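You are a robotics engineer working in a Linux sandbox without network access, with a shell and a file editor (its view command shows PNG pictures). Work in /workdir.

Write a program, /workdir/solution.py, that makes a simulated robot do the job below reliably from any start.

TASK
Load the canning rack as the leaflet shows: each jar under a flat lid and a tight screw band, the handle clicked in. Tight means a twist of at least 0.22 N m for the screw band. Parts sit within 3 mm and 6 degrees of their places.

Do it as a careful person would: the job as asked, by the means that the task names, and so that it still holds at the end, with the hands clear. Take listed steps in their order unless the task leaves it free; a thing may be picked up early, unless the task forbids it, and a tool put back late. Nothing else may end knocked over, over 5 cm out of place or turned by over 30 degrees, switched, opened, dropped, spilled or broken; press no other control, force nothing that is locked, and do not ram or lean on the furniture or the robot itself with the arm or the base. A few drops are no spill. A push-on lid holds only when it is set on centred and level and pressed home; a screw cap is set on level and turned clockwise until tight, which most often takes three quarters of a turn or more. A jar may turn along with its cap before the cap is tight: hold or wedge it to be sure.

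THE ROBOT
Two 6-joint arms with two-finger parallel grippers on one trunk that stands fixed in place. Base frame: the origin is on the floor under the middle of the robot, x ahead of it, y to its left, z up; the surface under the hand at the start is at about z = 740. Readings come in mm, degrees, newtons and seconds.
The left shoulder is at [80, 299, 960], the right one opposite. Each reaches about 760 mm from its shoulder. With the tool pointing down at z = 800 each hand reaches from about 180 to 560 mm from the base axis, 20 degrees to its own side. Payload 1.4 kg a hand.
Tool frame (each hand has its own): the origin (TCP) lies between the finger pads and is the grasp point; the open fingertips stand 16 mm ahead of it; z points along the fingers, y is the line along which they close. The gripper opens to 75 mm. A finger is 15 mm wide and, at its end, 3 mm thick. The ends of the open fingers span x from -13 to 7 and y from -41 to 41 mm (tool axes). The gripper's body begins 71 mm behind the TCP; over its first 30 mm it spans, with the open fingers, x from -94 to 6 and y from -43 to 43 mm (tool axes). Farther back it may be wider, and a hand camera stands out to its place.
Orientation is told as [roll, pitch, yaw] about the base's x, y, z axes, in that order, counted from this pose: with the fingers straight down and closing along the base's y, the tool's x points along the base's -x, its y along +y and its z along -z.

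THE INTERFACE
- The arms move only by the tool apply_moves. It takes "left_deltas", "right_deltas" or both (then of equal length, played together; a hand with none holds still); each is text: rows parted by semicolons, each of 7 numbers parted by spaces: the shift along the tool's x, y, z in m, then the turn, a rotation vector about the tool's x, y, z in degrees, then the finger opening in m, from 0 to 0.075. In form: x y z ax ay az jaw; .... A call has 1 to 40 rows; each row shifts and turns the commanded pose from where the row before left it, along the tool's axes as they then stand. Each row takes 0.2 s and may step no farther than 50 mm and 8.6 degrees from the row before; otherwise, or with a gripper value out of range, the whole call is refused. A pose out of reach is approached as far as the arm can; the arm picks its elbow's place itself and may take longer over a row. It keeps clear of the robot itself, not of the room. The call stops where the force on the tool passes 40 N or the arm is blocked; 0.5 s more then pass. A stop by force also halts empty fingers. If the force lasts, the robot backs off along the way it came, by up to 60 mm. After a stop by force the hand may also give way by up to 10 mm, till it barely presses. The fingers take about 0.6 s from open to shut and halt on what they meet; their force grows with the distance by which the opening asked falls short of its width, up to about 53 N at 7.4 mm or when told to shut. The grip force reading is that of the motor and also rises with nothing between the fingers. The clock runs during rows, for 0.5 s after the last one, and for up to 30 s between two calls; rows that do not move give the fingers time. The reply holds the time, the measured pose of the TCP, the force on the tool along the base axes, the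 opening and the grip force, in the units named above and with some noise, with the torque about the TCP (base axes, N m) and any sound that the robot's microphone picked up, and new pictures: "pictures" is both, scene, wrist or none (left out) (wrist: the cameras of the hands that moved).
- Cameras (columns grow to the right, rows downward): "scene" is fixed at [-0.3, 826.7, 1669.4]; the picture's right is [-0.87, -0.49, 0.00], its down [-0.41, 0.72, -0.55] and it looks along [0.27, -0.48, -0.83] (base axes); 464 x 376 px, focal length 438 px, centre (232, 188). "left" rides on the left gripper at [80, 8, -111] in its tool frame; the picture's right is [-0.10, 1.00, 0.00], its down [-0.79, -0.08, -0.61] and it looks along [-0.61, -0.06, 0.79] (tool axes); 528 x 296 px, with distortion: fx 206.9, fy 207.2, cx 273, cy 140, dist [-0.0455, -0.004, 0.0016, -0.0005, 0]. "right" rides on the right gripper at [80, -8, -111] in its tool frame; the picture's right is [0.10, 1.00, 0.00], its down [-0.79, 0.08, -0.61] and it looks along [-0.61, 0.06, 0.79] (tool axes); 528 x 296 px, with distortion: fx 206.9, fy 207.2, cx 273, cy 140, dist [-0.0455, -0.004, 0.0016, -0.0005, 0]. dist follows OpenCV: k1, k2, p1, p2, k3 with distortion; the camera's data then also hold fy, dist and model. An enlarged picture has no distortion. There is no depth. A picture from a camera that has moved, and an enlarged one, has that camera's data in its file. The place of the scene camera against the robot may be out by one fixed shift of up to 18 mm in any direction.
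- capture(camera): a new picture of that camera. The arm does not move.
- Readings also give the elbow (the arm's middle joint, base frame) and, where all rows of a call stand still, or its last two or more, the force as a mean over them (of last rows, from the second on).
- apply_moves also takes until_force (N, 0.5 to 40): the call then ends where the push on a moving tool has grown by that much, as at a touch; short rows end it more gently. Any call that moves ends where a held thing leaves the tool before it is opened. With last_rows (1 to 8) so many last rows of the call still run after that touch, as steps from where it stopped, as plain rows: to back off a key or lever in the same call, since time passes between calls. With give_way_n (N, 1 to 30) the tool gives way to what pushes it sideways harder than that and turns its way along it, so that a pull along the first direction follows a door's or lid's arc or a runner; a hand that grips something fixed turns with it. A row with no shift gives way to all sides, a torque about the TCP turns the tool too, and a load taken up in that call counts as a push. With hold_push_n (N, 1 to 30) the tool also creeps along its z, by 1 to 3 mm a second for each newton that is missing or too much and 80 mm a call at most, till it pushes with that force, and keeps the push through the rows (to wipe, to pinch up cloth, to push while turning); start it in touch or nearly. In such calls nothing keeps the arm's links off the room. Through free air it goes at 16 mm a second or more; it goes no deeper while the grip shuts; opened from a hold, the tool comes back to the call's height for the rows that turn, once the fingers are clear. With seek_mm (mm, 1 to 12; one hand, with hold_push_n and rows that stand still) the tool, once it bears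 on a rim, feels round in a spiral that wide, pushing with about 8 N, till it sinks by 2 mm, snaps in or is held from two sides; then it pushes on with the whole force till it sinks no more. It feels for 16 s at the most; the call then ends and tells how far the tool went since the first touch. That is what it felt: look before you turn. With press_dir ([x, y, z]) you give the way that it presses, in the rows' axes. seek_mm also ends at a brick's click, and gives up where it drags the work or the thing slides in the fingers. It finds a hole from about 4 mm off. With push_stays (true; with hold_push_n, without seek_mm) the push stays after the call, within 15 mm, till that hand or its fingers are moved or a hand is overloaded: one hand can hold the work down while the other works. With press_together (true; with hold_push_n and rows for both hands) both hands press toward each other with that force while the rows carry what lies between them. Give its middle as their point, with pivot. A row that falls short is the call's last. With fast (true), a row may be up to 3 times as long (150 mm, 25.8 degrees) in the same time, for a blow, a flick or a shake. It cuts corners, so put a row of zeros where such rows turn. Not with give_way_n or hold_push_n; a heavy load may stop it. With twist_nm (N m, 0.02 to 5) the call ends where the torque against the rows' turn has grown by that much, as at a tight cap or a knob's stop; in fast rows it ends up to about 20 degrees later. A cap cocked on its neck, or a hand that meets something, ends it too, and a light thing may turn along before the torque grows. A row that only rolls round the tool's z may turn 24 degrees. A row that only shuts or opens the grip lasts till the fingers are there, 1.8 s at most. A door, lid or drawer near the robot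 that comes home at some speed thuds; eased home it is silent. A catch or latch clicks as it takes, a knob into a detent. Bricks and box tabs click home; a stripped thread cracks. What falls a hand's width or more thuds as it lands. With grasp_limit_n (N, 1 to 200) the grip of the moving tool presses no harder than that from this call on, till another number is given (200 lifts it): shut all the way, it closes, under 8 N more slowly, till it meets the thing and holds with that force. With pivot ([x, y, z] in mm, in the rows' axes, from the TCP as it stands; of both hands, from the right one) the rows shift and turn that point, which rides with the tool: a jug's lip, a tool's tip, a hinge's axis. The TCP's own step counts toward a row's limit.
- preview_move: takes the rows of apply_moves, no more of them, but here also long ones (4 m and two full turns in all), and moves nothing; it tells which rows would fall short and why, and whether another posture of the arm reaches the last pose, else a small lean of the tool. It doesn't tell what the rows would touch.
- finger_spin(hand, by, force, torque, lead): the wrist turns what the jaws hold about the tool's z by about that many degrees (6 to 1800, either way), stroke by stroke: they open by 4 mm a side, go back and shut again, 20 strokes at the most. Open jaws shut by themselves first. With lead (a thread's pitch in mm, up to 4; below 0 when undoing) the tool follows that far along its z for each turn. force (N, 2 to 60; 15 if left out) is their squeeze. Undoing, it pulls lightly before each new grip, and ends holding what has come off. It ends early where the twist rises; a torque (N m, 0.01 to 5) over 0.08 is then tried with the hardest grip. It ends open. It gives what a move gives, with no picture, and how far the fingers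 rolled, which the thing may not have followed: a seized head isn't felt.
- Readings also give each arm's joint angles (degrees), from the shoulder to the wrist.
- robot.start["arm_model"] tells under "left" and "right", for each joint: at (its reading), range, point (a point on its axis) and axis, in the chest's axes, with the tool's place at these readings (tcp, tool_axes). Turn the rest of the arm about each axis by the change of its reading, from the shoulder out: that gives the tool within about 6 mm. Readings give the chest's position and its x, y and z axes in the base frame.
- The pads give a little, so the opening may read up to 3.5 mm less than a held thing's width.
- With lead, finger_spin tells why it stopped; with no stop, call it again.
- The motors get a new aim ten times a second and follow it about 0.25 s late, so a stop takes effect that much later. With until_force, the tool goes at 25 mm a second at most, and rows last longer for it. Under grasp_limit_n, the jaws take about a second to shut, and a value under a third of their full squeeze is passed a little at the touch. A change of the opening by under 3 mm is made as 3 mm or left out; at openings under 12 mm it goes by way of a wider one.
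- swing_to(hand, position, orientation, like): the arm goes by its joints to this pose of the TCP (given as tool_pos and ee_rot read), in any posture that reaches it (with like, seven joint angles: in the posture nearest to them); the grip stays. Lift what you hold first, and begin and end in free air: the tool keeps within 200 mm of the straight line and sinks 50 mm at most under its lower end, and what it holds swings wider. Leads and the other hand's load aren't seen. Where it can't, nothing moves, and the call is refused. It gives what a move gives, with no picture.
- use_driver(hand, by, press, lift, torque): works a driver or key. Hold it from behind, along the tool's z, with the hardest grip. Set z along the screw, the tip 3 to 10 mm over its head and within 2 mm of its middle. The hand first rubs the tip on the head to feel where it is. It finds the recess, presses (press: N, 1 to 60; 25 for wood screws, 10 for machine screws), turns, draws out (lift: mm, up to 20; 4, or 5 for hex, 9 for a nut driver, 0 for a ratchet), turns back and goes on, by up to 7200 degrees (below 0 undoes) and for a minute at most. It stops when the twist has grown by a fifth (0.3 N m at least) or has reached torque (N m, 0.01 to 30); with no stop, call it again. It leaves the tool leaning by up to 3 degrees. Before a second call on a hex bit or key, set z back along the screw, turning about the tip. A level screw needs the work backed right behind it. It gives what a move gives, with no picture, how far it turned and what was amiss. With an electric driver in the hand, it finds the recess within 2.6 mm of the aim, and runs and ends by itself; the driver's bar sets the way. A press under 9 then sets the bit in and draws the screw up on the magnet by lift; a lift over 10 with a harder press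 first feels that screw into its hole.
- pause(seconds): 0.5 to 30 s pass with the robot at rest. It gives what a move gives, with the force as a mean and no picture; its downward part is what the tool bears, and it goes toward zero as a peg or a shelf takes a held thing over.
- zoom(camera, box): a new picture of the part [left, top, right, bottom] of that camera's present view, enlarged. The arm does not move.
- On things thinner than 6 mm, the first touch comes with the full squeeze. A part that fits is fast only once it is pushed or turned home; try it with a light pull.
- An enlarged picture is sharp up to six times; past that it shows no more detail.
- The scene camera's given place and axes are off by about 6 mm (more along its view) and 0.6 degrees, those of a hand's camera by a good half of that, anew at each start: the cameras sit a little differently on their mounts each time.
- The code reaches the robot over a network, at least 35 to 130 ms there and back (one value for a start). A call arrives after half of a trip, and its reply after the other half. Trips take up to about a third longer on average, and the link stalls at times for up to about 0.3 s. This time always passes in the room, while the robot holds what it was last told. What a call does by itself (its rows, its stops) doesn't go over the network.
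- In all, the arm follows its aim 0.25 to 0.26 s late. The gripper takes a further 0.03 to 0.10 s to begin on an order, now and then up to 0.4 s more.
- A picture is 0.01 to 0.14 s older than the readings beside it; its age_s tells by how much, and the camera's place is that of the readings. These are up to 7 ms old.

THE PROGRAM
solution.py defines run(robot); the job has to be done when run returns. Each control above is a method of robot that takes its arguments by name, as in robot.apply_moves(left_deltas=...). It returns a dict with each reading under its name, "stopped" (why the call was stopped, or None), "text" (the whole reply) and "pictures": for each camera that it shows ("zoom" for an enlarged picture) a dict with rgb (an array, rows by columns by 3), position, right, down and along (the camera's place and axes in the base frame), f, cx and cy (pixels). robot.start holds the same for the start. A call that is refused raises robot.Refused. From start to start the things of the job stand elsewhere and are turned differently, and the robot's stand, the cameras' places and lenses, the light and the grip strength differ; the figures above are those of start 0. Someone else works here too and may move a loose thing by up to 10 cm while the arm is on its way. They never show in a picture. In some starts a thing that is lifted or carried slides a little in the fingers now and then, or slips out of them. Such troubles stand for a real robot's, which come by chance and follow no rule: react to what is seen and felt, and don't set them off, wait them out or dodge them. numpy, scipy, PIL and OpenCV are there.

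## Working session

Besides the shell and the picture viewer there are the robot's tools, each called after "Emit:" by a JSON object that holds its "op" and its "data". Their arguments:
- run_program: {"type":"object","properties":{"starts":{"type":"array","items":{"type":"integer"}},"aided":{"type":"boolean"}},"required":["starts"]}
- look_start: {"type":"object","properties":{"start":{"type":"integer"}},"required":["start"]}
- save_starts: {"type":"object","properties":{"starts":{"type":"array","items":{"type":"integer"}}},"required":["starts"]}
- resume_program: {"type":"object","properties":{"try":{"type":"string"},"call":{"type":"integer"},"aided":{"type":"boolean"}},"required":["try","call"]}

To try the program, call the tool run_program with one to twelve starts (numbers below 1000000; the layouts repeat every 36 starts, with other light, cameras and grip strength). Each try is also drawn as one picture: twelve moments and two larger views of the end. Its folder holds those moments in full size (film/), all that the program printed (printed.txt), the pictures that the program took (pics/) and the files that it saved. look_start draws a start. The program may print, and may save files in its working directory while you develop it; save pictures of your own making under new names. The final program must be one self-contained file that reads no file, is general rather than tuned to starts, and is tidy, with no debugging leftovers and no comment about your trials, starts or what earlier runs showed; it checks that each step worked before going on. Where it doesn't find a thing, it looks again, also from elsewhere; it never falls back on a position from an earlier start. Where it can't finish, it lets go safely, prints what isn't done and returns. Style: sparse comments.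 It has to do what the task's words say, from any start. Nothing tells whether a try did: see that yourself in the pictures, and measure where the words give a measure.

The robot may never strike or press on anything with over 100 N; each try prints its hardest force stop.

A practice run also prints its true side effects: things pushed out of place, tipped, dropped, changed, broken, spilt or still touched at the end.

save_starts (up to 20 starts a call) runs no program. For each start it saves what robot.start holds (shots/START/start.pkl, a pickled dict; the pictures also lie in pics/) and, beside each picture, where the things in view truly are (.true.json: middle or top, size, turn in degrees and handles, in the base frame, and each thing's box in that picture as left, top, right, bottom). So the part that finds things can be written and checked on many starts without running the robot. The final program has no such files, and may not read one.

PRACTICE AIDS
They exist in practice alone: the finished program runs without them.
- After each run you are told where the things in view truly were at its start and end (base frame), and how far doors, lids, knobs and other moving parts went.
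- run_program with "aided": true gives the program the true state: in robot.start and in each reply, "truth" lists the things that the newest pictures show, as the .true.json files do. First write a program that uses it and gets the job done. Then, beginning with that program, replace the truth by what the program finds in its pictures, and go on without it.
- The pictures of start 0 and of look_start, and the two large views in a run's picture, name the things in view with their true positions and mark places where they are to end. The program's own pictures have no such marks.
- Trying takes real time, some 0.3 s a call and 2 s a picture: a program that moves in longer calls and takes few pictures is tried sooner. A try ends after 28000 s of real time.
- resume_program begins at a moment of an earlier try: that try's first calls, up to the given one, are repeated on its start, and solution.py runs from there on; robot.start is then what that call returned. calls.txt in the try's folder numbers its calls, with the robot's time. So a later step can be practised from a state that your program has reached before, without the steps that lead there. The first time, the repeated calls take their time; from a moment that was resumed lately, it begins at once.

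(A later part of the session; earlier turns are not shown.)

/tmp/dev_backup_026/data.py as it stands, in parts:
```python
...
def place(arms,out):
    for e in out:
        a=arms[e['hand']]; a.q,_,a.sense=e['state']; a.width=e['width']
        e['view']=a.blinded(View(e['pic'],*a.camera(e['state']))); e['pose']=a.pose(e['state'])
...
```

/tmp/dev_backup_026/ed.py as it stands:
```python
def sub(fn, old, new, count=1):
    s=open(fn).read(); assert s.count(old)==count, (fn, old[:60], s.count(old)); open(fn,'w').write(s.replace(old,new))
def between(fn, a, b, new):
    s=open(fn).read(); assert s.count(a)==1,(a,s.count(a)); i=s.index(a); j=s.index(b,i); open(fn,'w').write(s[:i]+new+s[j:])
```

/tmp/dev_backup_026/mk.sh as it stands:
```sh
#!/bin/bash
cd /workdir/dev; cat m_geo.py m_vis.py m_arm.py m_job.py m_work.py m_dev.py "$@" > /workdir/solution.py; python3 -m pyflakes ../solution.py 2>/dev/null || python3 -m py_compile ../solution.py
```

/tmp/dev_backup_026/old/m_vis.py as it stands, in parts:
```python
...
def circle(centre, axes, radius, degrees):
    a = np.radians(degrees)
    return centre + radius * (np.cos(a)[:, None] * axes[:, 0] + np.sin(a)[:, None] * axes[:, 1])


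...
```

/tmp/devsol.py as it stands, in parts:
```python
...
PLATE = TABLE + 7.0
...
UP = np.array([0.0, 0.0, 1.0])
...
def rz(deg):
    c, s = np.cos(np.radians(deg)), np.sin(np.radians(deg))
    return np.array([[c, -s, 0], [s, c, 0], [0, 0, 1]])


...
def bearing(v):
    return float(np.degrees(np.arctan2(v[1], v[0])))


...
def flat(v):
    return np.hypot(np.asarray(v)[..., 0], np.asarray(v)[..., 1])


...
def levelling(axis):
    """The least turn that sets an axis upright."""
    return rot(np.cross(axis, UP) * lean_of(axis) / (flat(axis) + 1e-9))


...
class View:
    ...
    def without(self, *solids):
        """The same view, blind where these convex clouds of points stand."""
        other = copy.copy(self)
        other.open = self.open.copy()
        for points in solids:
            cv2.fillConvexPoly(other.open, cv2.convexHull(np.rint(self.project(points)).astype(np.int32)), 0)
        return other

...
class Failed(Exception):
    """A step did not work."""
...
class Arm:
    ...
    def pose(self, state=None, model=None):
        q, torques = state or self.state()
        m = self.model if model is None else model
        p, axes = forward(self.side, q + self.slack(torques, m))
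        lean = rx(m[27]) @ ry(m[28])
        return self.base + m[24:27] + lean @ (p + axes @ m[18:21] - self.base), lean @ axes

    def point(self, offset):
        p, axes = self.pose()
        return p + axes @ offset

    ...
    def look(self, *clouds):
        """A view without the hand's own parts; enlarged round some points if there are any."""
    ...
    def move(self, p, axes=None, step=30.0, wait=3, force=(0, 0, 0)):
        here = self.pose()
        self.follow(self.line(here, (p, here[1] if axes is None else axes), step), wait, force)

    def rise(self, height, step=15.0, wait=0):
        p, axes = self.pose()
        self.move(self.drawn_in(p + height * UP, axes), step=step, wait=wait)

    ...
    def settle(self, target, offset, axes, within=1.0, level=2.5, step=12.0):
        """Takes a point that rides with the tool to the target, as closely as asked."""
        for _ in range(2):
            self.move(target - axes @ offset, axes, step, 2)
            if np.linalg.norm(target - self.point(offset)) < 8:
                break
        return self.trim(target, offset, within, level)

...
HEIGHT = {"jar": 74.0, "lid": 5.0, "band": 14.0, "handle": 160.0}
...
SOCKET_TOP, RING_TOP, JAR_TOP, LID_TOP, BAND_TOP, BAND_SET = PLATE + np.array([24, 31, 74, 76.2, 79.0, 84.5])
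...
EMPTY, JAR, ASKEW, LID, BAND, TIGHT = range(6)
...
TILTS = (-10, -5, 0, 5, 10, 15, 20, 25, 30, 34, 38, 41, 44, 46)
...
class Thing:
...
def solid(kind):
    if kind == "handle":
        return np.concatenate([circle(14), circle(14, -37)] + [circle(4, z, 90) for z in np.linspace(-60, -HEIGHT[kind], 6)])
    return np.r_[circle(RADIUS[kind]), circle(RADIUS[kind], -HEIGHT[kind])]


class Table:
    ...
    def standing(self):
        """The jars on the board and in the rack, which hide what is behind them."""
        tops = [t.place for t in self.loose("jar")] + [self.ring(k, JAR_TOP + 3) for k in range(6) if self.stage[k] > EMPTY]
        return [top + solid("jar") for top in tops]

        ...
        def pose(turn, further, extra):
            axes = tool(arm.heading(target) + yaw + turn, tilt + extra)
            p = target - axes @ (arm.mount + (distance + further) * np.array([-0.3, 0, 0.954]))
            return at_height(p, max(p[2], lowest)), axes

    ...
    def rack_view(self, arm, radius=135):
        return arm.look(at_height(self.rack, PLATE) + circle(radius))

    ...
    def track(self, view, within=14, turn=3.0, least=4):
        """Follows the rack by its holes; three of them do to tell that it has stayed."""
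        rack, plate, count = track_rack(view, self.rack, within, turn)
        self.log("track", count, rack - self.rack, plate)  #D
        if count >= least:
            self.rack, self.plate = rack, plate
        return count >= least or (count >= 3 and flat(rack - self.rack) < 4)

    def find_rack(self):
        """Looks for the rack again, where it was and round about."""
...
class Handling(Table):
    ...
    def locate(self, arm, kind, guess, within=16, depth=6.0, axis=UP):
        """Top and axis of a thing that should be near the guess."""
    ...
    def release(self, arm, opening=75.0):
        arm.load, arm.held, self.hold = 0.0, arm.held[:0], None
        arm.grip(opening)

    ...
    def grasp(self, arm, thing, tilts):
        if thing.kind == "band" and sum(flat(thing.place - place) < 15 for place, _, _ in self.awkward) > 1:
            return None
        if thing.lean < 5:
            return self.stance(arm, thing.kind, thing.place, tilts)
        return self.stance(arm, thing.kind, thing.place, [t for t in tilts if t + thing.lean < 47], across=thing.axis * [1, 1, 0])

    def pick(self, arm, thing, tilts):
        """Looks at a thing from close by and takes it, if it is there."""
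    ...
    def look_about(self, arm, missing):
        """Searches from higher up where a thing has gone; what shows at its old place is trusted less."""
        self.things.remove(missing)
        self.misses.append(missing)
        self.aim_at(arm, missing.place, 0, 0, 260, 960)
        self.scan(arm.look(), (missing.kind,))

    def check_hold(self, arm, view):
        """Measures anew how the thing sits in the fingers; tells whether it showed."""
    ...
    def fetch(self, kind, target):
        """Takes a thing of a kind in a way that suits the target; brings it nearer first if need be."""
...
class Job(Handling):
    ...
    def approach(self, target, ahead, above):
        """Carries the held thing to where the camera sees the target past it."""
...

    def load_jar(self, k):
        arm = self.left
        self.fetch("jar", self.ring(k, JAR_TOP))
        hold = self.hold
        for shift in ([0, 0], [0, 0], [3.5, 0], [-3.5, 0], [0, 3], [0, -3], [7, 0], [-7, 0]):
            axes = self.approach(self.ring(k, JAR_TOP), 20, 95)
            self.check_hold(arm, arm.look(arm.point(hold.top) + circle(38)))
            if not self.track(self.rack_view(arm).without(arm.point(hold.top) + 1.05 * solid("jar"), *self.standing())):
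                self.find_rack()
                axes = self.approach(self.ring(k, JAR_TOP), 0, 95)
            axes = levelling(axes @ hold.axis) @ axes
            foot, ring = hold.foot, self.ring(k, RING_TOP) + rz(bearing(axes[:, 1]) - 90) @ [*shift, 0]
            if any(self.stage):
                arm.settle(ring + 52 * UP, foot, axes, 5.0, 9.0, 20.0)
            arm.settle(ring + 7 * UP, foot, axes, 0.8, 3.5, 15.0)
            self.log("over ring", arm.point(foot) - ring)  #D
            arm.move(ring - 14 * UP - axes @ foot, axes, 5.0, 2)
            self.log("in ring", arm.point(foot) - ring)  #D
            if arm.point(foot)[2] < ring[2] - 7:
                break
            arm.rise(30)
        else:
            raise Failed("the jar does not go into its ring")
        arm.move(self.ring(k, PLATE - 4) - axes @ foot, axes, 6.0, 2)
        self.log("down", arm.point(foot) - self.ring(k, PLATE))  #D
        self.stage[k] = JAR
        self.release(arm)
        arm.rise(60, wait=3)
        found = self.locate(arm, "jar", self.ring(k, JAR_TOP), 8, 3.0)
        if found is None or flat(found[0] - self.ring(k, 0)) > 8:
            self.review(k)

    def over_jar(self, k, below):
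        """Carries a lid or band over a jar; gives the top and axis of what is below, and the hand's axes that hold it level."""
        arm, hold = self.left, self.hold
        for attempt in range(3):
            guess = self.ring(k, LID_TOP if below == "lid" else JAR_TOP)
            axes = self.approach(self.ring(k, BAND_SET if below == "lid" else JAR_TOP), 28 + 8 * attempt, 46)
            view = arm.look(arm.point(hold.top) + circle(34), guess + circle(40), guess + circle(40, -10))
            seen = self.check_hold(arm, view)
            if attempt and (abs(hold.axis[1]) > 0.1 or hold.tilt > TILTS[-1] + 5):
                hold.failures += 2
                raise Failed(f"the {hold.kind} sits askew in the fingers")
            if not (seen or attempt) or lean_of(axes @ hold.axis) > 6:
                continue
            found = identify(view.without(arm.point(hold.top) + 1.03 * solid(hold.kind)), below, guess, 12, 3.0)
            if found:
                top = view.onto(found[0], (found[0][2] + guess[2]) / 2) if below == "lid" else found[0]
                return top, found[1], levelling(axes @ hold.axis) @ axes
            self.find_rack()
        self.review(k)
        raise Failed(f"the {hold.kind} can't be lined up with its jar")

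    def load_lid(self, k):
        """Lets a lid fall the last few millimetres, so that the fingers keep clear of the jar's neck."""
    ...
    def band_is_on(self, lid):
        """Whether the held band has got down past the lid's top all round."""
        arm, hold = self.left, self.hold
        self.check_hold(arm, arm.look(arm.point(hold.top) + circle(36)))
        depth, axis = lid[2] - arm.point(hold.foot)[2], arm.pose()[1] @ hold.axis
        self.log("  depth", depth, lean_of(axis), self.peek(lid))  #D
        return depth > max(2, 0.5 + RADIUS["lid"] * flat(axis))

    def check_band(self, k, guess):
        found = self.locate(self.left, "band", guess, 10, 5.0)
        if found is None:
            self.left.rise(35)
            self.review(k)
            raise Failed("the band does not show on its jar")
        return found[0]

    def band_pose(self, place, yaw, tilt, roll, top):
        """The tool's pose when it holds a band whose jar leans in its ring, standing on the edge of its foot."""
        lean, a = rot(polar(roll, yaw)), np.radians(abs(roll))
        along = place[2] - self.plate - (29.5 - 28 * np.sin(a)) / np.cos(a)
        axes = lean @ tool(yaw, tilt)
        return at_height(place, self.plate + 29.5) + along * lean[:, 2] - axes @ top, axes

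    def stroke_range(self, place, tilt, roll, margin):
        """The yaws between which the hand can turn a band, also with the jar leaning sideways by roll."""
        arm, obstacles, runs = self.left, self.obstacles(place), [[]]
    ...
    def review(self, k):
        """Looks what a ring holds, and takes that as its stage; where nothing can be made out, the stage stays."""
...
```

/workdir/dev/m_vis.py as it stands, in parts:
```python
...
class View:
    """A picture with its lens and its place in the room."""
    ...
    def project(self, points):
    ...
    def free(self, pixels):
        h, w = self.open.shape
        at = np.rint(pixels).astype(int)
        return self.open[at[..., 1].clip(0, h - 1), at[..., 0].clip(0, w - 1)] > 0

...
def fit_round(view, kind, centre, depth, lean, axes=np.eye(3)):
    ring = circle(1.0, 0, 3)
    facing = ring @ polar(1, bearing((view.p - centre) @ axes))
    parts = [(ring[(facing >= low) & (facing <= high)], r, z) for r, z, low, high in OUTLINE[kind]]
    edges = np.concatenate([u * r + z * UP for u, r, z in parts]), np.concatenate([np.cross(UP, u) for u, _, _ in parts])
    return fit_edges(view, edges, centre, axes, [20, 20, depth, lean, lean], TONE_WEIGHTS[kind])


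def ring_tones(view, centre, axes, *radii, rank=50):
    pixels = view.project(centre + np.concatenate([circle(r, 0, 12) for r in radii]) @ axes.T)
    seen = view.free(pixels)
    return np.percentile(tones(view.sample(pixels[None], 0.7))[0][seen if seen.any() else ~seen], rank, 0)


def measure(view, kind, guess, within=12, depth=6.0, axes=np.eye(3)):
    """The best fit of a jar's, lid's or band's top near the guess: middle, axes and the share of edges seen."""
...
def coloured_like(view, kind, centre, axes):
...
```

View /tmp/s98.png

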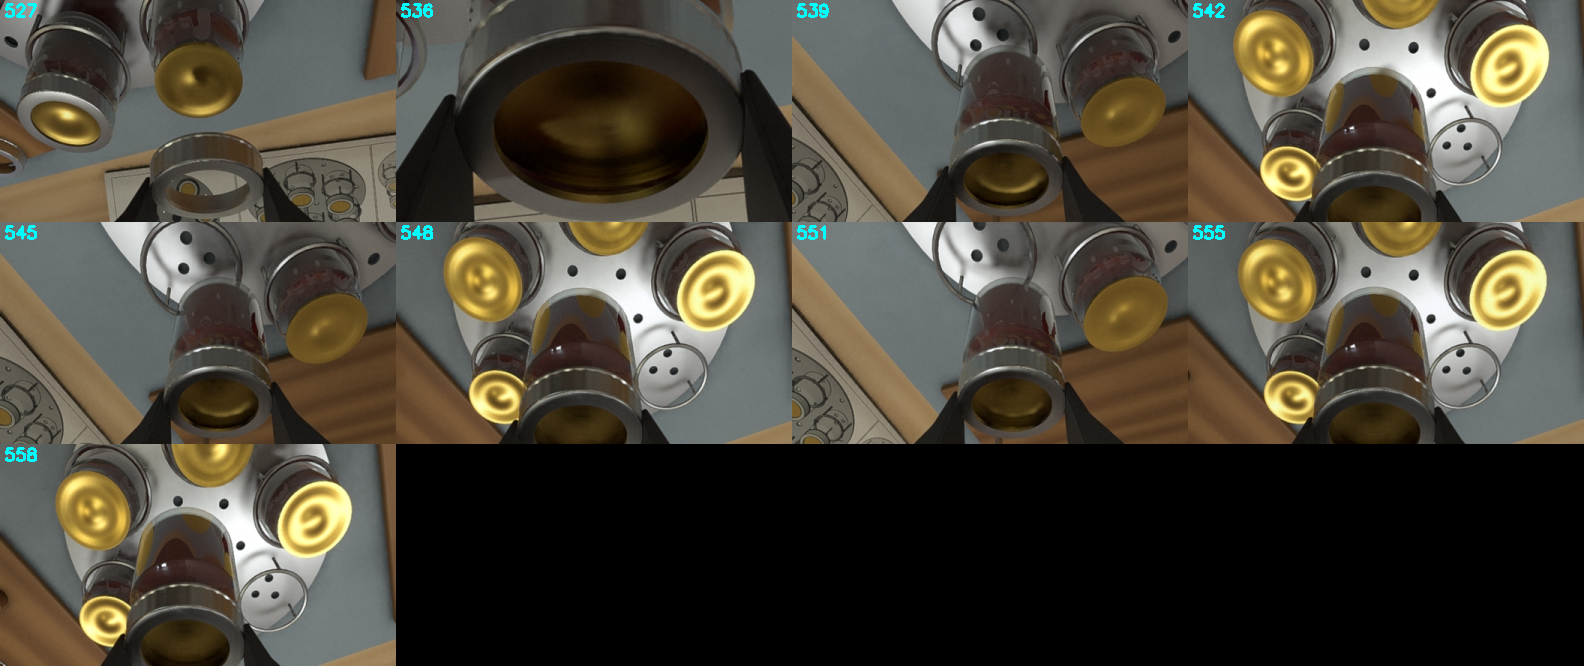

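```bash
cd /workdir/runs; ls 041_start98/pics/*.png | sed -n '1,400p' | xargs -n1 basename | tr '\n' ' ' | grep -o "5[0-4][0-9]_[a-z]*" | tr '\n' ' '; echo; awk '$1>=490 && $1<=524' 041_start98/calls.txt | cut -c1-150; head -5 041_start98/calls.txt; sed -n 270,325p 035_start88/notes.txt | cut -c1-150
```

```text
516_zoom 519_zoom 527_zoom 536_zoom 539_zoom 542_zoom 545_zoom 548_zoom 
490 690.8 s apply_moves
491 691.6 s swing_to
492 691.8 s zoom
493 695.7 s apply_moves
494 696.6 s swing_to
495 696.7 s zoom
496 701.1 s apply_moves
497 702.0 s swing_to
498 702.1 s zoom
499 706.0 s apply_moves
500 706.8 s swing_to
501 707.0 s zoom
502 711.5 s apply_moves
503 712.3 s swing_to
504 712.5 s zoom
505 713.8 s apply_moves
506 714.6 s swing_to
507 714.8 s zoom
508 716.5 s apply_moves
509 717.3 s swing_to
510 717.5 s zoom
511 721.4 s apply_moves
512 722.2 s swing_to
513 722.4 s zoom
514 727.2 s apply_moves
515 728.0 s swing_to
516 728.2 s zoom
517 730.0 s apply_moves
518 731.5 s apply_moves
519 734.9 s apply_moves
520 735.8 s swing_to
521 738.0 s apply_moves
522 740.5 s apply_moves
523 741.7 s apply_moves
524 743.0 s apply_moves
1 0.8 s swing_to
2 1.6 s swing_to
3 3.9 s apply_moves
4 4.8 s swing_to
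5 7.3 s apply_moves
443 591s at [-0.13 -0.46 -0.70] 61.24
444 592s width 53.40
445 594s travel 1 0.00 [13.4 12.0]
448 598s hold [-2.3 0.0 6.7] [-2.4 -0.1 6.6] 0.92 [-0.28 0.46 0.00]
   identify lid [589.1 238.0 821.9] [-0.14 0.64 -1.47] share 0.93/0.5 lean [0.28 -0.57 0.00]
448 598s target lid [-0.14 0.64 -1.47] 0.63 None
453 605s hook 0.00 33.62 [-0.2 -0.7 -2.8] 61.88
454 606s   drawn [-2.9 -1.8 -6.0]
455 608s   level [-8.2 -1.3 -4.6]
456 608s hold [-2.4 -0.1 6.6] [-1.5 -0.1 5.7] 0.97 [-0.2 -7.5 0.0]
456 608s   depth 4.64 7.51 
458 610s   lifted 0 [4.2 0.2 0.2] 
461 613s strokes 20 125.00
   identify band [580.3 218.7 841.6] [1.5 -18.2 6.8] share 0.67/0.68 lean [1.2 -8.9 0.8]
465 618s travel 1 0.00 [24.0 12.0]
468 622s track 6 [0.62 -0.85 -0.02] 745.97
468 622s travel 1 0.00 [24.0 12.0]
   identify band [573.5 240.6 849.7] [-16.4 4.1 21.7] share 0.61/0.68 lean [-1.2 -10.4 0.6]
   identify lid [596.4 237.6 823.5] [6.5 1.1 1.3] share 0.88/0.5114812430528929 lean [-0.6 -6.9 0.0]
   identify jar [593.9 237.6 817.3] [4.0 1.1 -2.7] share 0.36/0.85 lean [0.00 0.00 0.00]
471 625s travel 1 0.00 [24.0 12.0]
   identify band [576.4 221.3 850.4] [-13.5 -15.2 22.4] share 0.64/0.68 lean [0.2 -6.0 -0.4]
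   identify lid [596.6 236.4 825.0] [6.7 -0.1 2.8] share 0.94/0.5126927302866452 lean [-1.7 -5.0 0.0]
   identify jar [585.0 228.9 835.0] [-4.9 -7.7 15.0] share 0.35/0.85 lean [0.00 -0.00 0.00]
474 629s travel 1 0.00 [24.0 12.0]
   identify band [594.3 238.4 822.8] [4.4 1.9 -5.2] share 0.65/0.85 lean [-1.34 0.60 0.00]
   identify lid [596.1 237.7 825.4] [6.2 1.2 3.2] share 1.00/0.85 lean [1.0 -6.1 0.0]
   identify jar [600.3 230.4 819.9] [10.4 -6.1 -0.1] share 0.55/0.85 lean [-0.00 -0.00 0.00]
477 634s review 0 4 (3 3)
477 634s TROUBLE the band does not show on its jar
479 638s == 0 (2 3 3 3 3 5)
479 638s travel 1 0.00 [24.0 12.0]
   identify lid [595.6 236.6 823.2] [5.7 0.1 1.1] share 0.91/0.5 lean [-0.2 -7.5 0.0]
482 640s lid off [5.7 0.1 1.1] 7.47 None None
482 640s travel 1 0.00 [7.4 12.0]
489 650s pinch 24.90 25 [1.2 0.9 1.6]
490 652s   width 47.70
   identify lid [590.8 238.4 823.0] [0.9 1.9 0.8] share 1.00/0.5 lean [1.6 1.1 0.0]
493 655s lid off [0.9 1.9 0.8] 1.94 None None
493 655s == 0 (3 3 3 3 3 5)
493 655s travel 1 0.00 [14.6 12.0]
   identify band [454.7 21.6 763.3] [-3.6 -3.8 2.3] share 1.00/0.5 lean [-0.25 0.01 0.00]
496 659s pick left band [454.7 21.6 763.3] (32.77 -49.58 30)
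498 661s at [-0.02 -0.35 0.60] 100.80
499 663s width 53.40
500 664s travel 1 0.00 [10.9 12.0]
503 668s hold [-1.2 0.0 7.5] [-2.1 -0.1 7.5] 0.86 [-0.60 0.02 -0.00]
   identify lid [590.3 238.7 821.1] [0.4 2.2 -1.0] share 1.00/0.5 lean [0.01 -0.75 0.00]
503 668s target lid [0.4 2.2 -1.0] 0.75 None
509 675s hook 0.00 29.97 [-0.7 -0.2 -1.8] 53.93
510 677s   drawn [-3.3 0.1 -1.8]
511 678s   level [-6.7 -0.5 -4.4]
512 680s   wiggled [-6.3 -2.2 -4.6]
513 680s hold [-2.1 -0.1 7.5] [-1.9 -0.2 7.4] 0.96 [0.1 -3.7 0.0]
513 680s   depth 4.55 3.74 
515 682s strokes 25 130.00
```

```bash
cd /workdir/dev; sed -n '/^def ring_tones/,/^def ring_map/p' m_vis.py | head -60; sed -n '/^def coloured_like/,/^def identify/p' m_vis.py; grep -n "OUTLINE =" -A8 m_vis.py; sed -n '/^class View/,/^def /p' m_vis.py; cat st.py; cat ed.py
```

```text
def ring_tones(view, centre, axes, *radii, rank=50):
    pixels = view.project(centre + np.concatenate([circle(r, 0, 12) for r in radii]) @ axes.T)
    seen = view.free(pixels)
    return np.percentile(tones(view.sample(pixels[None], 0.7))[0][seen if seen.any() else ~seen], rank, 0)


def measure(view, kind, guess, within=12, depth=6.0, axes=np.eye(3)):
    """The best fit of a jar's, lid's or band's top near the guess: middle, axes and the share of edges seen."""
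    best = guess, axes, 0.0
    leans = [np.zeros(3)] + [polar(16, a) for a in range(0, 360, 60)] * (kind != "jar")
    for lean, drop in itertools.product(leans, [0] + [5, -5, 10] * (within > 5)):
        plane = rot(lean) @ axes
        score, grid = ring_map(view, kind, guess - drop * UP, within, plane)
        for start in grid[peaks(score, 5, max(0.7 * score.max(), 0.2))][:2]:
            fit = fit_round(view, kind, start, depth, 0.01 if kind == "jar" else 8.0, plane)
            best = max(best, fit, key=lambda f: f[2])
        if best[2] > 0.8:
            break
    return best


def coloured_like(view, kind, centre, axes):
    centre = centre + RINGS[kind][0] * axes[:, 2]
    inner, rim, outer = (ring_tones(view, centre, axes, *radii) for radii in ((5, 10, 15), (22.5, 24), (33, 37)))
    if kind == "jar":
        glaring = inner[0] > outer[0] - 0.2 and inner[1] > 0.08
        red = ring_tones(view, centre, axes, 10, 16, rank=85)[1] > 0.8
        return inner[1] > 0.9 or ((glaring or red) and inner[2] < 0.25 + 0.2 * inner[1])
    if kind == "lid":
        glaring = inner[0] > 5.2 and rim[2] > 0.28 and inner[1] < 0.45
        return glaring or (min(inner[2], rim[2]) > 0.66 and inner[1] < 0.62 * inner[2])
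    if centre[2] > PLATE + 55:
        return abs(rim[1]) < 0.28 and rim[2] < min(0.45, inner[2] - 0.15) and inner[1] < 0.9
    return abs(rim[1]) < 0.28 and rim[2] < 0.38 and inner[2] < 0.75 and inner[0] < 5.3


def identify(view, kind, guess, within, depth, axis=UP):
    """Top and axis of a jar, lid or band near the guess, or None."""
    centre, axes, share = measure(view, kind, guess, within, depth, levelling(axis).T)
    needed = np.interp(flat(centre - guess), (6, 16), (0.5, 0.68)) if coloured_like(view, kind, centre, axes) else 0.85
    LOG.write(f"   identify {kind} {fmt(centre)} {fmt(centre - guess)} share {share:.2f}/{needed} lean {fmt(rotvec(axes))}\n")  #D
    # turned edge on, a circle fits any straight edge
    facing = lean_of(axes[:, 2]) < 10 or (view.p - centre) @ axes[:, 2] > 0.2 * np.linalg.norm(view.p - centre)
    return (centre, axes[:, 2]) if facing and share > needed and np.linalg.norm(centre - guess) < within + 12 else None


def find_round(view, kind, z, allowed):
    """Merit and place of all that looks like this kind on a level."""
    score, grid = ring_map(view, kind, *view.footprint(z))
    found = []
    for i, j in list(zip(*peaks(score, 25, 0.3)))[:30]:
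        if allowed(grid[i, j]) and coloured_like(view, kind, grid[i, j], np.eye(3)):
            centre, axes, share = measure(view, kind, grid[i, j], 3)
            if share > 0.6 and share * score[i, j] > 0.27 and coloured_like(view, kind, centre, axes):
                found.append((share * score[i, j], view.onto(centre, z)))
    return found


def blobs(view, z, weights, radius, least):
    """Places on a level where a tone stands out from what lies round it."""
def coloured_like(view, kind, centre, axes):
    centre = centre + RINGS[kind][0] * axes[:, 2]
    inner, rim, outer = (ring_tones(view, centre, axes, *radii) for radii in ((5, 10, 15), (22.5, 24), (33, 37)))
    if kind == "jar":
        glaring = inner[0] > outer[0] - 0.2 and inner[1] > 0.08
        red = ring_tones(view, centre, axes, 10, 16, rank=85)[1] > 0.8
        return inner[1] > 0.9 or ((glaring or red) and inner[2] < 0.25 + 0.2 * inner[1])
    if kind == "lid":
        glaring = inner[0] > 5.2 and rim[2] > 0.28 and inner[1] < 0.45
        return glaring or (min(inner[2], rim[2]) > 0.66 and inner[1] < 0.62 * inner[2])
    if centre[2] > PLATE + 55:
        return abs(rim[1]) < 0.28 and rim[2] < min(0.45, inner[2] - 0.15) and inner[1] < 0.9
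    return abs(rim[1]) < 0.28 and rim[2] < 0.38 and inner[2] < 0.75 and inner[0] < 5.3


def identify(view, kind, guess, within, depth, axis=UP):
168:OUTLINE = {
169-    "jar": [(20.55, -7.4, -1, 0.2), (20.65, 0.0, 0.6, 1)],
170-    "lid": [(24.2, -0.1, -1, 0.15), (24.2, -2.1, 0.15, 1)],
171-    "band": [(19.85, 0.0, -1, 1), (26.8, -0.3, -1, 0.1)],
172-}
173-RINGS = {"jar": (-6.0, [20.5]), "lid": (-1.0, [24.5]), "band": (0.0, [20.0, 27.0])}
174-TONE_WEIGHTS = {"jar": (0.5, 1.0, 0.3), "lid": (0.6, 1.0, 1.0), "band": (1.0, 1.0, 1.0)}
175-KNOB = [(10.7, 0.0), (12.5, -0.7), (13.2, -2.5), (13.2, -32.0), (12.5, -33.8), (10.7, -34.5)]
176-KNOB_TOP = 911.0
class View:
    """A picture with its lens and its place in the room."""

    def __init__(self, picture, p, axes):
        self.rgb, self.blurred = picture["rgb"], {}
        self.p, self.axes = p, axes
        self.focal = np.array([picture["f"], picture.get("fy", picture["f"])])
        self.dist = np.array(picture.get("dist", np.zeros(5)), float)
        self.centre = np.array([picture["cx"], picture["cy"]]) - (0.95 if self.dist.any() else 0.5)
        self.open = np.zeros(self.rgb.shape[:2], np.uint8)
        self.open[2:-2, 2:-2] = 1

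    def placed(self, p, axes):
        other = copy.copy(self)
        other.p, other.axes = p, axes
        return other

    def project(self, points):
        c = (np.asarray(points, float) - self.p) @ self.axes
        depth = np.maximum(c[..., 2], 1e-3)
        x, y = np.clip(c[..., 0] / depth, -1.9, 1.9), np.clip(c[..., 1] / depth, -1.1, 1.1)
        k1, k2, p1, p2, k3 = self.dist
        r2 = x * x + y * y
        gain = 1 + r2 * (k1 + r2 * (k2 + r2 * k3))
        return np.stack([x * gain + 2 * p1 * x * y + p2 * (r2 + 2 * x * x),
                         y * gain + p1 * (r2 + 2 * y * y) + 2 * p2 * x * y], -1) * self.focal + self.centre

    def scale(self, point):
        return self.focal[0] / np.linalg.norm(point - self.p)

    def onto(self, point, z):
        """Where the line of sight through a point meets a level."""
        return self.p + (point - self.p) * (z - self.p[2]) / (point[2] - self.p[2])

    def without(self, *solids):
        """The same view, blind where these convex clouds of points stand."""
        other = copy.copy(self)
        other.open = self.open.copy()
        for points in solids:
            cv2.fillConvexPoly(other.open, cv2.convexHull(np.rint(self.project(points)).astype(np.int32)), 0)
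        return other

    def free(self, pixels):
        h, w = self.open.shape
        at = np.rint(pixels).astype(int)
        return self.open[at[..., 1].clip(0, h - 1), at[..., 0].clip(0, w - 1)] > 0

    def sample(self, pixels, blur=0.0):
        if blur not in self.blurred:
            image = self.rgb.astype(np.float32)
            self.blurred[blur] = cv2.GaussianBlur(image, (0, 0), blur) if blur else image
        uv = np.asarray(pixels, np.float32)
        return cv2.remap(self.blurred[blur], uv[..., 0], uv[..., 1], cv2.INTER_LINEAR, borderMode=cv2.BORDER_REPLICATE)

    def footprint(self, z):
        """Middle and half width of what the picture shows well on a level."""
        grid = at_height(self.p, z) + lattice(20, 420, 420, 0)
        grid = grid[self.free(self.project(grid)) & (flat(grid - self.p) < 1.5 * (self.p[2] - z))]
        low, high = (grid.min(0), grid.max(0)) if len(grid) else (at_height(self.p, z),) * 2
        return (low + high) / 2, int((high - low).max() / 2 + 20)

    def from_above(self, centre, half, step=1.0, axes=np.eye(3)):
        """The picture as seen square on to a plane through centre, and where it is valid."""
        g = np.arange(-half, half + step / 2, step)
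        grid = centre + g[:, None, None] * axes[:, 0] + g[None, :, None] * axes[:, 1]
        pixels = self.project(grid)
        blur = round(0.3 * step * self.scale(centre), 1)
        return self.sample(pixels, blur if blur > 0.4 else 0.0), self.free(pixels), grid


def peaks(score, size, least):
"""Loads the program's state at a saved moment, without a robot: from st import *; job=at(run,start,call)"""
import os,sys,pickle,glob
from tools import loadlog,rgb,show
os.makedirs('/tmp/st',exist_ok=True); _cwd=os.getcwd()
_src=''.join(open('/workdir/dev/'+f).read() for f in 'm_geo.py m_vis.py m_arm.py m_job.py m_work.py m_dev.py'.split())
os.chdir('/tmp/st'); exec(compile(_src,'solution','exec')); os.chdir(_cwd)
np.set_printoptions(precision=2,suppress=True,linewidth=170)
class _R:
    class Refused(Exception): pass
    _n=0; clock=0; truth=[]
def at(run,s,n):
    f=open('/workdir/runs/%03d_start%d/states.pkl'%(run,s),'rb'); st=None
    while True:
        try: m,x=pickle.load(f)
        except EOFError: break
        if m<=n: st=x
    r=_R(); L=loadlog((run,s)); r.start=L[0][3]
    for p in r.start['pictures'].values(): rgb(p)
    job=Job(r); job.restore(st); job.L=L
    return job
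def view_at(job,n,hand='left'):
    e=job.L[n]; note=e[3]['note']; p=rgb(list(e[3]['pictures'].values())[0]); arm=getattr(job,hand)
    v=View(p,*note['camera']); old=arm.pose; arm.pose=lambda *a: note['pose']; arm.width=note['width']; v=arm.blinded(v); del arm.pose
    return v
def sub(fn, old, new, count=1):
    s=open(fn).read(); assert s.count(old)==count, (fn, old[:60], s.count(old)); open(fn,'w').write(s.replace(old,new))
def between(fn, a, b, new):
    s=open(fn).read(); assert s.count(a)==1,(a,s.count(a)); i=s.index(a); j=s.index(b,i); open(fn,'w').write(s[:i]+new+s[j:])
```

```bash
cd /workdir/dev; cp -r . /tmp/devbak 2>/dev/null & mkdir -p old/s041 && cp m_*.py old/s041/; sed -n '/^def tones/,/^def /p' m_vis.py; cat > hj.py <<'E'
from st import *
import json
def V(f):
    p=json.load(open(f[:-4]+'.json')); p['rgb']=cv2.imread(f)[...,::-1].copy()
    return View(p,np.array(p['position']),np.array([p[k] for k in('right','down','along')]).T)
for run in sys.argv[1:]:
  for f in sorted(glob.glob(f'/workdir/runs/{run}/pics/*_zoom.png')):
    n=int(os.path.basename(f).split('_')[0])
    if n<380: continue
    v=V(f); g=v.p+v.axes@[-1.5,-7,144]
    if not (872<g[2]<915 and g[0]>230 and v.free(v.project(g+circle(25))).all()): continue
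    c,ax,sh=fit_round(v,'band',g,4.0,8.0)
    if sh<0.7: c,ax,sh=measure(v,'band',g,6,4.0)
    if sh<0.7: continue
    hole=ring_tones(v,c-8*ax[:,2],ax,4,8); 
    body=[ring_tones(v,c-d*ax[:,2],ax,6,12,rank=50) for d in (50,65,80)]
    print(run,n,'%.2f'%sh,'hole',hole,'body',*body, coloured_like(v,'lid',c-8*ax[:,2],ax))
E
timeout 100 python3 hj.py 041_start98 041_start126 041_start60
```

```text
def tones(rgb):
    """Brightness, redness and yellowness, in which edges count alike in shade and in glare."""
    r, g, b = np.moveaxis(np.log(np.asarray(rgb, np.float32) + 12), -1, 0)
    return np.stack([(r + g + b) / 3, 1.4 * (r - g), 1.4 * (g - b)], -1)


class View:
    """A picture with its lens and its place in the room."""

    def __init__(self, picture, p, axes):
        self.rgb, self.blurred = picture["rgb"], {}
        self.p, self.axes = p, axes
        self.focal = np.array([picture["f"], picture.get("fy", picture["f"])])
        self.dist = np.array(picture.get("dist", np.zeros(5)), float)
        self.centre = np.array([picture["cx"], picture["cy"]]) - (0.95 if self.dist.any() else 0.5)
        self.open = np.zeros(self.rgb.shape[:2], np.uint8)
        self.open[2:-2, 2:-2] = 1

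    def placed(self, p, axes):
        other = copy.copy(self)
        other.p, other.axes = p, axes
        return other

    def project(self, points):
        c = (np.asarray(points, float) - self.p) @ self.axes
        depth = np.maximum(c[..., 2], 1e-3)
        x, y = np.clip(c[..., 0] / depth, -1.9, 1.9), np.clip(c[..., 1] / depth, -1.1, 1.1)
        k1, k2, p1, p2, k3 = self.dist
        r2 = x * x + y * y
        gain = 1 + r2 * (k1 + r2 * (k2 + r2 * k3))
        return np.stack([x * gain + 2 * p1 * x * y + p2 * (r2 + 2 * x * x),
                         y * gain + p1 * (r2 + 2 * y * y) + 2 * p2 * x * y], -1) * self.focal + self.centre

    def scale(self, point):
        return self.focal[0] / np.linalg.norm(point - self.p)

    def onto(self, point, z):
        """Where the line of sight through a point meets a level."""
        return self.p + (point - self.p) * (z - self.p[2]) / (point[2] - self.p[2])

    def without(self, *solids):
        """The same view, blind where these convex clouds of points stand."""
        other = copy.copy(self)
        other.open = self.open.copy()
        for points in solids:
            cv2.fillConvexPoly(other.open, cv2.convexHull(np.rint(self.project(points)).astype(np.int32)), 0)
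        return other

    def free(self, pixels):
        h, w = self.open.shape
        at = np.rint(pixels).astype(int)
        return self.open[at[..., 1].clip(0, h - 1), at[..., 0].clip(0, w - 1)] > 0

    def sample(self, pixels, blur=0.0):
        if blur not in self.blurred:
            image = self.rgb.astype(np.float32)
            self.blurred[blur] = cv2.GaussianBlur(image, (0, 0), blur) if blur else image
        uv = np.asarray(pixels, np.float32)
        return cv2.remap(self.blurred[blur], uv[..., 0], uv[..., 1], cv2.INTER_LINEAR, borderMode=cv2.BORDER_REPLICATE)

    def footprint(self, z):
        """Middle and half width of what the picture shows well on a level."""
        grid = at_height(self.p, z) + lattice(20, 420, 420, 0)
        grid = grid[self.free(self.project(grid)) & (flat(grid - self.p) < 1.5 * (self.p[2] - z))]
        low, high = (grid.min(0), grid.max(0)) if len(grid) else (at_height(self.p, z),) * 2
        return (low + high) / 2, int((high - low).max() / 2 + 20)

    def from_above(self, centre, half, step=1.0, axes=np.eye(3)):
        """The picture as seen square on to a plane through centre, and where it is valid."""
        g = np.arange(-half, half + step / 2, step)
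        grid = centre + g[:, None, None] * axes[:, 0] + g[None, :, None] * axes[:, 1]
        pixels = self.project(grid)
        blur = round(0.3 * step * self.scale(centre), 1)
        return self.sample(pixels, blur if blur > 0.4 else 0.0), self.free(pixels), grid


def peaks(score, size, least):
041_start98 435 0.91 hole [5.01 0.04 0.14] body [4.51 0.29 0.94] [4.26 0.3  0.97] [4.19 0.29 0.96] False
041_start98 442 0.90 hole [5.04 0.04 0.14] body [ 4.82 -0.08  0.02] [4.35 0.3  0.97] [4.3  0.3  0.97] False
041_start98 527 0.84 hole [4.89 0.04 0.15] body [ 4.74 -0.03  0.07] [4.26 0.31 0.99] [4.14 0.3  1.  ] False
041_start98 539 0.91 hole [3.83 0.35 1.03] body [4.21 0.14 0.11] [4.02 0.37 0.11] [4.02 0.29 0.09] False
041_start98 545 0.91 hole [3.8  0.36 1.03] body [4.25 0.12 0.11] [4.   0.4  0.12] [4.03 0.3  0.09] False
041_start98 551 0.90 hole [3.83 0.36 1.04] body [4.28 0.13 0.1 ] [4.08 0.41 0.12] [4.11 0.31 0.1 ] False
041_start126 1567 0.72 hole [4.81 0.29 0.45] body [4.86 0.27 0.44] [4.84 0.28 0.44] [4.83 0.28 0.43] False
041_start126 1572 0.71 hole [5.01 0.25 0.4 ] body [ 4.91 -0.06 -0.03] [ 4.88 -0.06 -0.02] [ 4.87 -0.06 -0.03] False
041_start126 1658 0.77 hole [4.83 0.29 0.45] body [4.88 0.27 0.43] [4.85 0.29 0.44] [4.85 0.28 0.45] False
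041_start126 1748 0.80 hole [4.9  0.28 0.45] body [4.96 0.27 0.43] [4.94 0.28 0.44] [4.92 0.28 0.44] False
041_start126 1839 0.76 hole [4.83 0.28 0.45] body [4.89 0.27 0.43] [4.87 0.28 0.44] [4.86 0.28 0.44] False
041_start126 1930 0.76 hole [4.78 0.29 0.45] body [4.83 0.27 0.43] [4.8  0.29 0.44] [4.8  0.28 0.42] False
041_start126 2021 0.83 hole [4.82 0.29 0.45] body [4.89 0.27 0.42] [4.88 0.27 0.43] [4.86 0.27 0.44] False
041_start126 392 0.73 hole [3.42 0.41 0.98] body [3.82 1.05 0.05] [3.27 2.16 0.17] [3.27 2.14 0.16] False
041_start126 410 0.93 hole [4.46 0.08 0.11] body [4.26 0.34 0.95] [4.19 0.34 0.99] [4.2  0.32 0.96] False
041_start126 423 0.93 hole [4.38 0.07 0.1 ] body [4.8  0.27 0.42] [4.26 0.33 0.94] [4.27 0.33 0.98] False
041_start126 466 0.85 hole [4.5  0.09 0.12] body [4.29 0.34 0.96] [4.18 0.34 1.  ] [4.21 0.32 0.95] False
041_start126 477 0.86 hole [4.41 0.08 0.1 ] body [4.76 0.28 0.43] [4.18 0.34 0.97] [4.17 0.34 0.99] False
041_start126 610 0.96 hole [4.44 0.09 0.11] body [4.57 0.31 0.48] [4.18 0.35 0.99] [4.21 0.33 1.  ] False
041_start126 687 0.93 hole [4.8  0.27 0.36] body [4.68 0.32 0.93] [3.98 0.38 0.99] [3.92 0.37 0.97] False
041_start126 767 0.82 hole [4.94 0.09 0.14] body [4.21 0.3  0.6 ] [3.99 0.37 1.  ] [3.97 0.37 1.02] False
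041_start126 777 0.88 hole [5.   0.09 0.13] body [4.86 0.17 0.25] [4.08 0.36 0.97] [4.08 0.35 1.  ] False
041_start126 883 0.92 hole [ 4.92 -0.05 -0.03] body [4.34 0.08 0.1 ] [3.66 0.35 0.95] [3.53 0.38 1.01] False
041_start126 892 0.93 hole [ 4.94 -0.06 -0.03] body [4.44 0.07 0.08] [3.79 0.34 0.95] [3.73 0.38 1.01] False
041_start126 987 0.90 hole [4.84 0.2  0.66] body [4.57 0.01 0.06] [3.88 0.34 0.96] [3.52 0.39 1.01] False
041_start60 478 0.79 hole [4.46 0.38 0.49] body [4.41 0.06 0.18] [3.77 0.28 1.01] [3.78 0.3  1.02] False
041_start60 542 0.81 hole [ 4.85 -0.09  0.02] body [4.44 0.03 0.17] [3.79 0.28 1.  ] [3.83 0.29 1.02] False
041_start60 636 0.79 hole [4.97 0.01 0.11] body [4.45 0.02 0.15] [4.18 0.27 1.02] [3.97 0.29 1.02] False
```

```bash
cd /workdir/dev; cat > e42.py <<'E'
from ed import *
f='m_work.py'
between(f,'    def load_jar(self, k):','    def over_jar(self, k, below):','''    def load_jar(self, k):
        self.fetch("jar", self.ring(k, JAR_TOP))
        self.lower_jar(k, JAR_TOP, JAR)
        found = self.locate(self.left, "jar", self.ring(k, JAR_TOP), 8, 3.0)
        if found is None or flat(found[0] - self.ring(k, 0)) > 8:
            self.review(k)

    def lower_jar(self, k, level, stage):
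        """Lets a jar down into its ring, till the top of what the hand holds is on this level."""
        arm, hold = self.left, self.hold
        for shift in ([0, 0], [0, 0], [3.5, 0], [-3.5, 0], [0, 3], [0, -3], [7, 0], [-7, 0]):
            axes = self.approach(self.ring(k, level), 20, 95)
            self.check_hold(arm, arm.look(arm.point(hold.top) + circle(38)))
            if not self.track(self.rack_view(arm).without(arm.point(hold.top) + 1.05 * solid("jar"), *self.standing())):
                self.find_rack()
                axes = self.approach(self.ring(k, level), 0, 95)
            axes, foot = levelling(axes @ hold.axis) @ axes, hold.top - (level - PLATE) * hold.axis
            ring = self.ring(k, RING_TOP) + rz(bearing(axes[:, 1]) - 90) @ [*shift, 0]
            if any(self.stage):
                arm.settle(ring + 52 * UP, foot, axes, 5.0, 9.0, 20.0)
            arm.settle(ring + 7 * UP, foot, axes, 0.8, 3.5, 15.0)
            self.log("over ring", arm.point(foot) - ring)  #D
            arm.move(ring - 14 * UP - axes @ foot, axes, 5.0, 2)
            self.log("in ring", arm.point(foot) - ring)  #D
            if arm.point(foot)[2] < ring[2] - 7:
                break
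            arm.rise(30)
        else:
            raise Failed("the jar does not go into its ring")
        arm.move(self.ring(k, PLATE - 4) - axes @ foot, axes, 6.0, 2)
        self.log("down", arm.point(foot) - self.ring(k, PLATE))  #D
        self.stage[k] = stage
        self.release(arm)
        arm.rise(60, wait=3)

    def jar_hangs(self, view):
        """Whether a lid shows right inside the held band, and none farther below it."""
        top, axes = self.left.point(self.hold.top), levelling(self.left.pose()[1] @ self.hold.axis).T
        inside, below = (ring_tones(view, top - depth * axes[:, 2], axes, 4, 8) for depth in (8, 70))
        return inside[2] > 0.7 and inside[1] < 0.62 * inside[2] and below[2] < 0.4

    def put_back(self, k):
        """Lowers a jar that hangs from the held band into its ring again."""
        arm, hold = self.left, self.hold
        arm.load, self.stage[k] = 2.5, EMPTY
        arm.held = np.r_[arm.held, arm.held - (BAND_SET - PLATE - HEIGHT["band"]) * hold.axis]
        self.lower_jar(k, BAND_SET, BAND)

''')
sub(f,'''                return top, found[1], levelling(axes @ hold.axis) @ axes
            self.find_rack()
''','''                return top, found[1], levelling(axes @ hold.axis) @ axes
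            if below == "lid" and self.jar_hangs(view):
                self.put_back(k)
                raise Failed("a jar came up with its band and was put back")
            self.find_rack()
''')
sub(f,'return depth > max(2, 0.5','return depth > max(3, 0.5')
between(f,'    def check_band(self, k, guess):','    def band_pose(','''    def check_band(self, k, guess):
        """Where the top of a band on its jar is; one that lies cocked is taken off again."""
        arm = self.left
        found = self.locate(arm, "band", guess, 10, 5.0)
        if found is None:
            arm.rise(35)
            self.review(k)
            raise Failed("the band does not show on its jar")
        band = Thing("band", found[0], 2.0, found[1])
        if band.lean > 6.5 and band.place[2] > self.ring(k, BAND_TOP)[2] + 3 and self.grasp(arm, band, TILTS):
            arm.rise(35)
            self.pick(arm, band, TILTS)
            self.stage[k] = LID if self.hold else BAND
            raise Failed("the band lay cocked on its jar")
        return band.place

''')
sub(f,'''        self.things.remove(missing)
''','''        self.things = [t for t in self.things if t is not missing]
''')
E
python3 e42.py && ./mk.sh && cp ../solution.py /tmp/devsol.py && python3 final.py; sed -n 1,200p mock.py | head -150
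```

```text
2038 lines; longest 139
"""Kinematic stand-in for the robot with perfect eyes: catches logic and reach errors."""
import sys,os,json,glob,pickle,io,time
import numpy as np
D=os.environ.get('MD','/tmp/mock'); os.makedirs(D,exist_ok=True); os.chdir(D)
exec(compile(open(os.environ.get('SOL','/workdir/solution.py')).read(),'/workdir/solution.py','exec'))
class W: pass
_sag=Arm.sag
Arm.sag=lambda self,q,force=(0,0,0),moment=(0,0,0): _sag(self,q,force if self.load==0.7 else (0,0,0))
def layout(s):
    T={}
    for f in glob.glob(f'/workdir/shots/{s}/pics/*.true.json'):
        d=json.load(open(f)); d=d if isinstance(d,list) else d.get('things',d)
        for t in d: T[t['name'],tuple(t['centre'])]=t
    rng=np.random.default_rng(s); W.things=[]
    for t in T.values():
        c=np.array(t['centre'],float)
        if 'rack' in t['name']: W.rack=np.r_[c[:2],t['yaw']%60]
        elif 'jelly' in t['name']: W.things.append(dict(kind='jar',top=c+(37*UP if t['tilt']<30 else [0,37,0]),axis=UP if t['tilt']<30 else np.array([0,1.,0])))
        elif 'lid' in t['name']: W.things.append(dict(kind='lid',top=c+2.3*UP,axis=UP))
        elif 'band' in t['name']: W.things.append(dict(kind='band',top=c+7*UP,axis=UP))
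    if 'RACK' in os.environ: W.rack=np.array(os.environ['RACK'].split(','),float)
    for t in W.things: t['top'][0]+=float(os.environ.get('DX',0))
    lids=np.mean([t['top'] for t in W.things if t['kind']=='lid'],0); jars=np.mean([t['top'] for t in W.things if t['kind']=='jar'],0)
    for kind,n,c,z,sp in (('band',3,lids+[210,0,0],764,(70,110,0)),('handle',1,jars+[130,-110,0],911,(40,30,0))):
        while n:
            p=at_height(c,z)+rng.uniform(-1,1,3)*sp
            if min(flat(p-t['top']) for t in W.things)>(60 if kind=='band' else 62-rng.random()*10): W.things.append(dict(kind=kind,top=p,axis=UP)); n-=1
class Robot:
    class Refused(Exception): pass
    def __init__(s,n):
        s.start=pickle.load(open(f'/workdir/shots/{n}/start.pkl','rb')); s.clock=0; s.calls=0; s.held=None
        s.arms={h:Arm(s,h) for h in SIDE}
        for a in s.arms.values(): a.tw=0
    def reply(s,**k):
        r=dict(stopped=None,text='',clock=s.clock,pictures={},**k)
        for h,a in s.arms.items():
            p,x=forward(a.side,a.q); r[h+'_tool_pos']=p; r[h+'_ee_rot']=Rotation.from_matrix(x@DOWN).as_euler('xyz',degrees=True)
            r[h+'_grip_width']=a.width; r[h+'_force']=np.zeros(3); r[h+'_torque']=np.array([0,0,.6*(abs(x[2,1])>.2)]); r[h+'_joint angles']=[0]*7
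        if s.held and s.held[0]['kind']=='handle' and s.held[0]['top'][2]<925 and flat(s.held[0]['top'][:2]-W.rack[:2])<9: r['text']='heard: snap'
        return r
    def swing_to(s,hand,position,orientation,like):
        s.arms[hand].command=np.array(position),Rotation.from_euler('xyz',orientation,degrees=True).as_matrix()@DOWN; return s.reply()
    def apply_moves(s,pictures,**k):
        h='left' if 'left_deltas' in k else 'right'; a=s.arms[h]; s.calls+=1; s.clock+=.6
        for row in k[h+'_deltas'].split(';'):
            v=np.array(row.split(),float); p,x=a.command; a.command=p+x@v[:3]*1000,x@rot(v[3:6]); s.clock+=.2
            assert np.linalg.norm(v[:3])<=.05 and np.linalg.norm(v[3:6])<=8.6
            load=(s.held is not None and s.held[0]['kind']=='jar')*2.5; a.load=load; c=inverse(a.side,*a.command)-a.sag(a.q); old=a.pose()[1]
            a.q=np.clip(a.q,c-a.drag(a.q,1)*1.1,c-a.drag(a.q,-1)*1.1); p,x=a.pose(); W.qs.append(np.r_[a.q,s.calls,a.side])
            if s.held and s.held[3]==h:
                t=s.held[0]
                if 'thread' in t: t['thread']+=max(0,-rotvec(x@old.T)[2]); t['top'][2]=BAND_TOP+max(0,5-t['thread']/100)
                else: t['top'],t['axis']=p+x@s.held[1],x@s.held[2]
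            if v[6]==0 and a.width==0:
                tip=p+x@[0,0,15.5]
                for t in W.things:
                    if t['kind']=='band' and tip[2]<t['top'][2] and 12<flat(t['top']-tip)<25: d=(tip-t['top'])*[1,1,0]; t['top']+=d*(1-12/flat(d))
            if v[6]==0 and a.width>60:
                near=[t for t in W.things if np.linalg.norm(t['top']-t['axis']*min(GRIP_DEPTH[t['kind']]-8,30)-p)<(32 if t["kind"]=="jar" else 22)]
                t=max(near,key=lambda t:t['top'][2]) if near else None
                a.width=np.mean(GRIP_WIDTH[t['kind']]) if t else 0; s.held=t and (t,(t['top']-p)@x,t['axis']@x,h)
            elif v[6]>0:
                if s.held and s.held[3]==h:
                    t=s.held[0]; s.held=None; inrack=flat(t['top'][:2]-W.rack[:2])<110
                    if t['kind']!='handle':
                        if t['axis'][2]>.8: t['axis']=UP; t['top'][2]={'jar':JAR_TOP,'lid':LID_TOP,'band':t['top'][2] if 'thread' in t else BAND_TOP+5}[t['kind']] if inrack else {'jar':824,'lid':772,'band':764}[t['kind']]
                        else: t['top'][2]=778
                    if inrack and t['kind']=='band':
                        t.setdefault('thread',0); t['top'][:2]=min((u['top'] for u in W.things if u['kind']=='jar'),key=lambda q:flat(q-t['top']))[:2]
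                a.width=v[6]*1000
        return s.reply()
    def capture(s,camera): s.clock+=.1; return dict(pictures={camera:s.start['pictures'][camera]})
    def zoom(s,camera,box): s.clock+=.1; return dict(pictures={'zoom':s.start['pictures'][camera]})
def near(kind,g,within,lying=False):
    c=[t for t in W.things if t['kind']==kind and (t['axis'][2]<.5)==lying and np.linalg.norm((t['top']-37*t['axis']*lying-g)*[1,1,.5])<within+6]
    return c[0] if c else None
def measure(view,kind,g,within=12,depth=6,axes=None):
    t=near(kind,g,within); return (t['top'].copy(),levelling(t['axis']).T,1.) if t else (g,np.eye(3),0.)
def coloured_like(*a): return True
def measure_knob(view,g,within=12,depth=4):
    t=near('handle',g,within); return (1.,t['top'].copy()) if t else (0.,g)
def measure_lying(view,g,within=12):
    t=near('jar',g,within,True); return (1.,t['top']-37*t['axis'],bearing(t['axis'])) if t else (0.,g,0)
def vis(view,kind,allowed,lying=False): return [t for t in W.things if t['kind']==kind and (t['axis'][2]<.5)==lying and allowed(t['top']) and view.free(view.project(t['top'])) and flat(t['top']-view.p)<350]
def find_round(view,kind,z,allowed): return [(.8,t['top'].copy()) for t in vis(view,kind,allowed)]
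def find_knob(view,allowed): return find_round(view,'handle',0,allowed)
def find_lying(view,allowed): return [(.8,t['top']-37*t['axis'],bearing(t['axis'])) for t in vis(view,'jar',allowed,True)]
def track_rack(view,rack,within,turn): return W.rack,PLATE,15
def measure_socket(view,g): return at_height(W.rack,SOCKET_TOP)
def measure_rod(view,top,tip): return tip,1.
def cal(self): self.rack=W.rack.copy()
def calr(self): self.search(RIGHT_VIEWS[:4],('lid','band'),lambda:False)
Table.calibrate_left,Table.calibrate_right=cal,calr
for n in map(int,sys.argv[1:]):
    layout(n); W.qs=[]; r=Robot(n); t=time.time()
    if 'LOG' in globals(): LOG.write(f'######## {n}\n')
    run(r)
    print(n,'clock %.0f calls %d cpu %.0f'%(r.clock,r.calls,time.time()-t),'in rack',[int(sum(t['kind']==k and flat(t['top'][:2]-W.rack[:2])<95 for t in W.things)) for k in ('jar','lid','band','handle')],'elbow',np.array(W.qs)[np.array(W.qs)[:,2].argmax()].round(),np.array(W.qs)[:,2].min().round(),flush=True)
```

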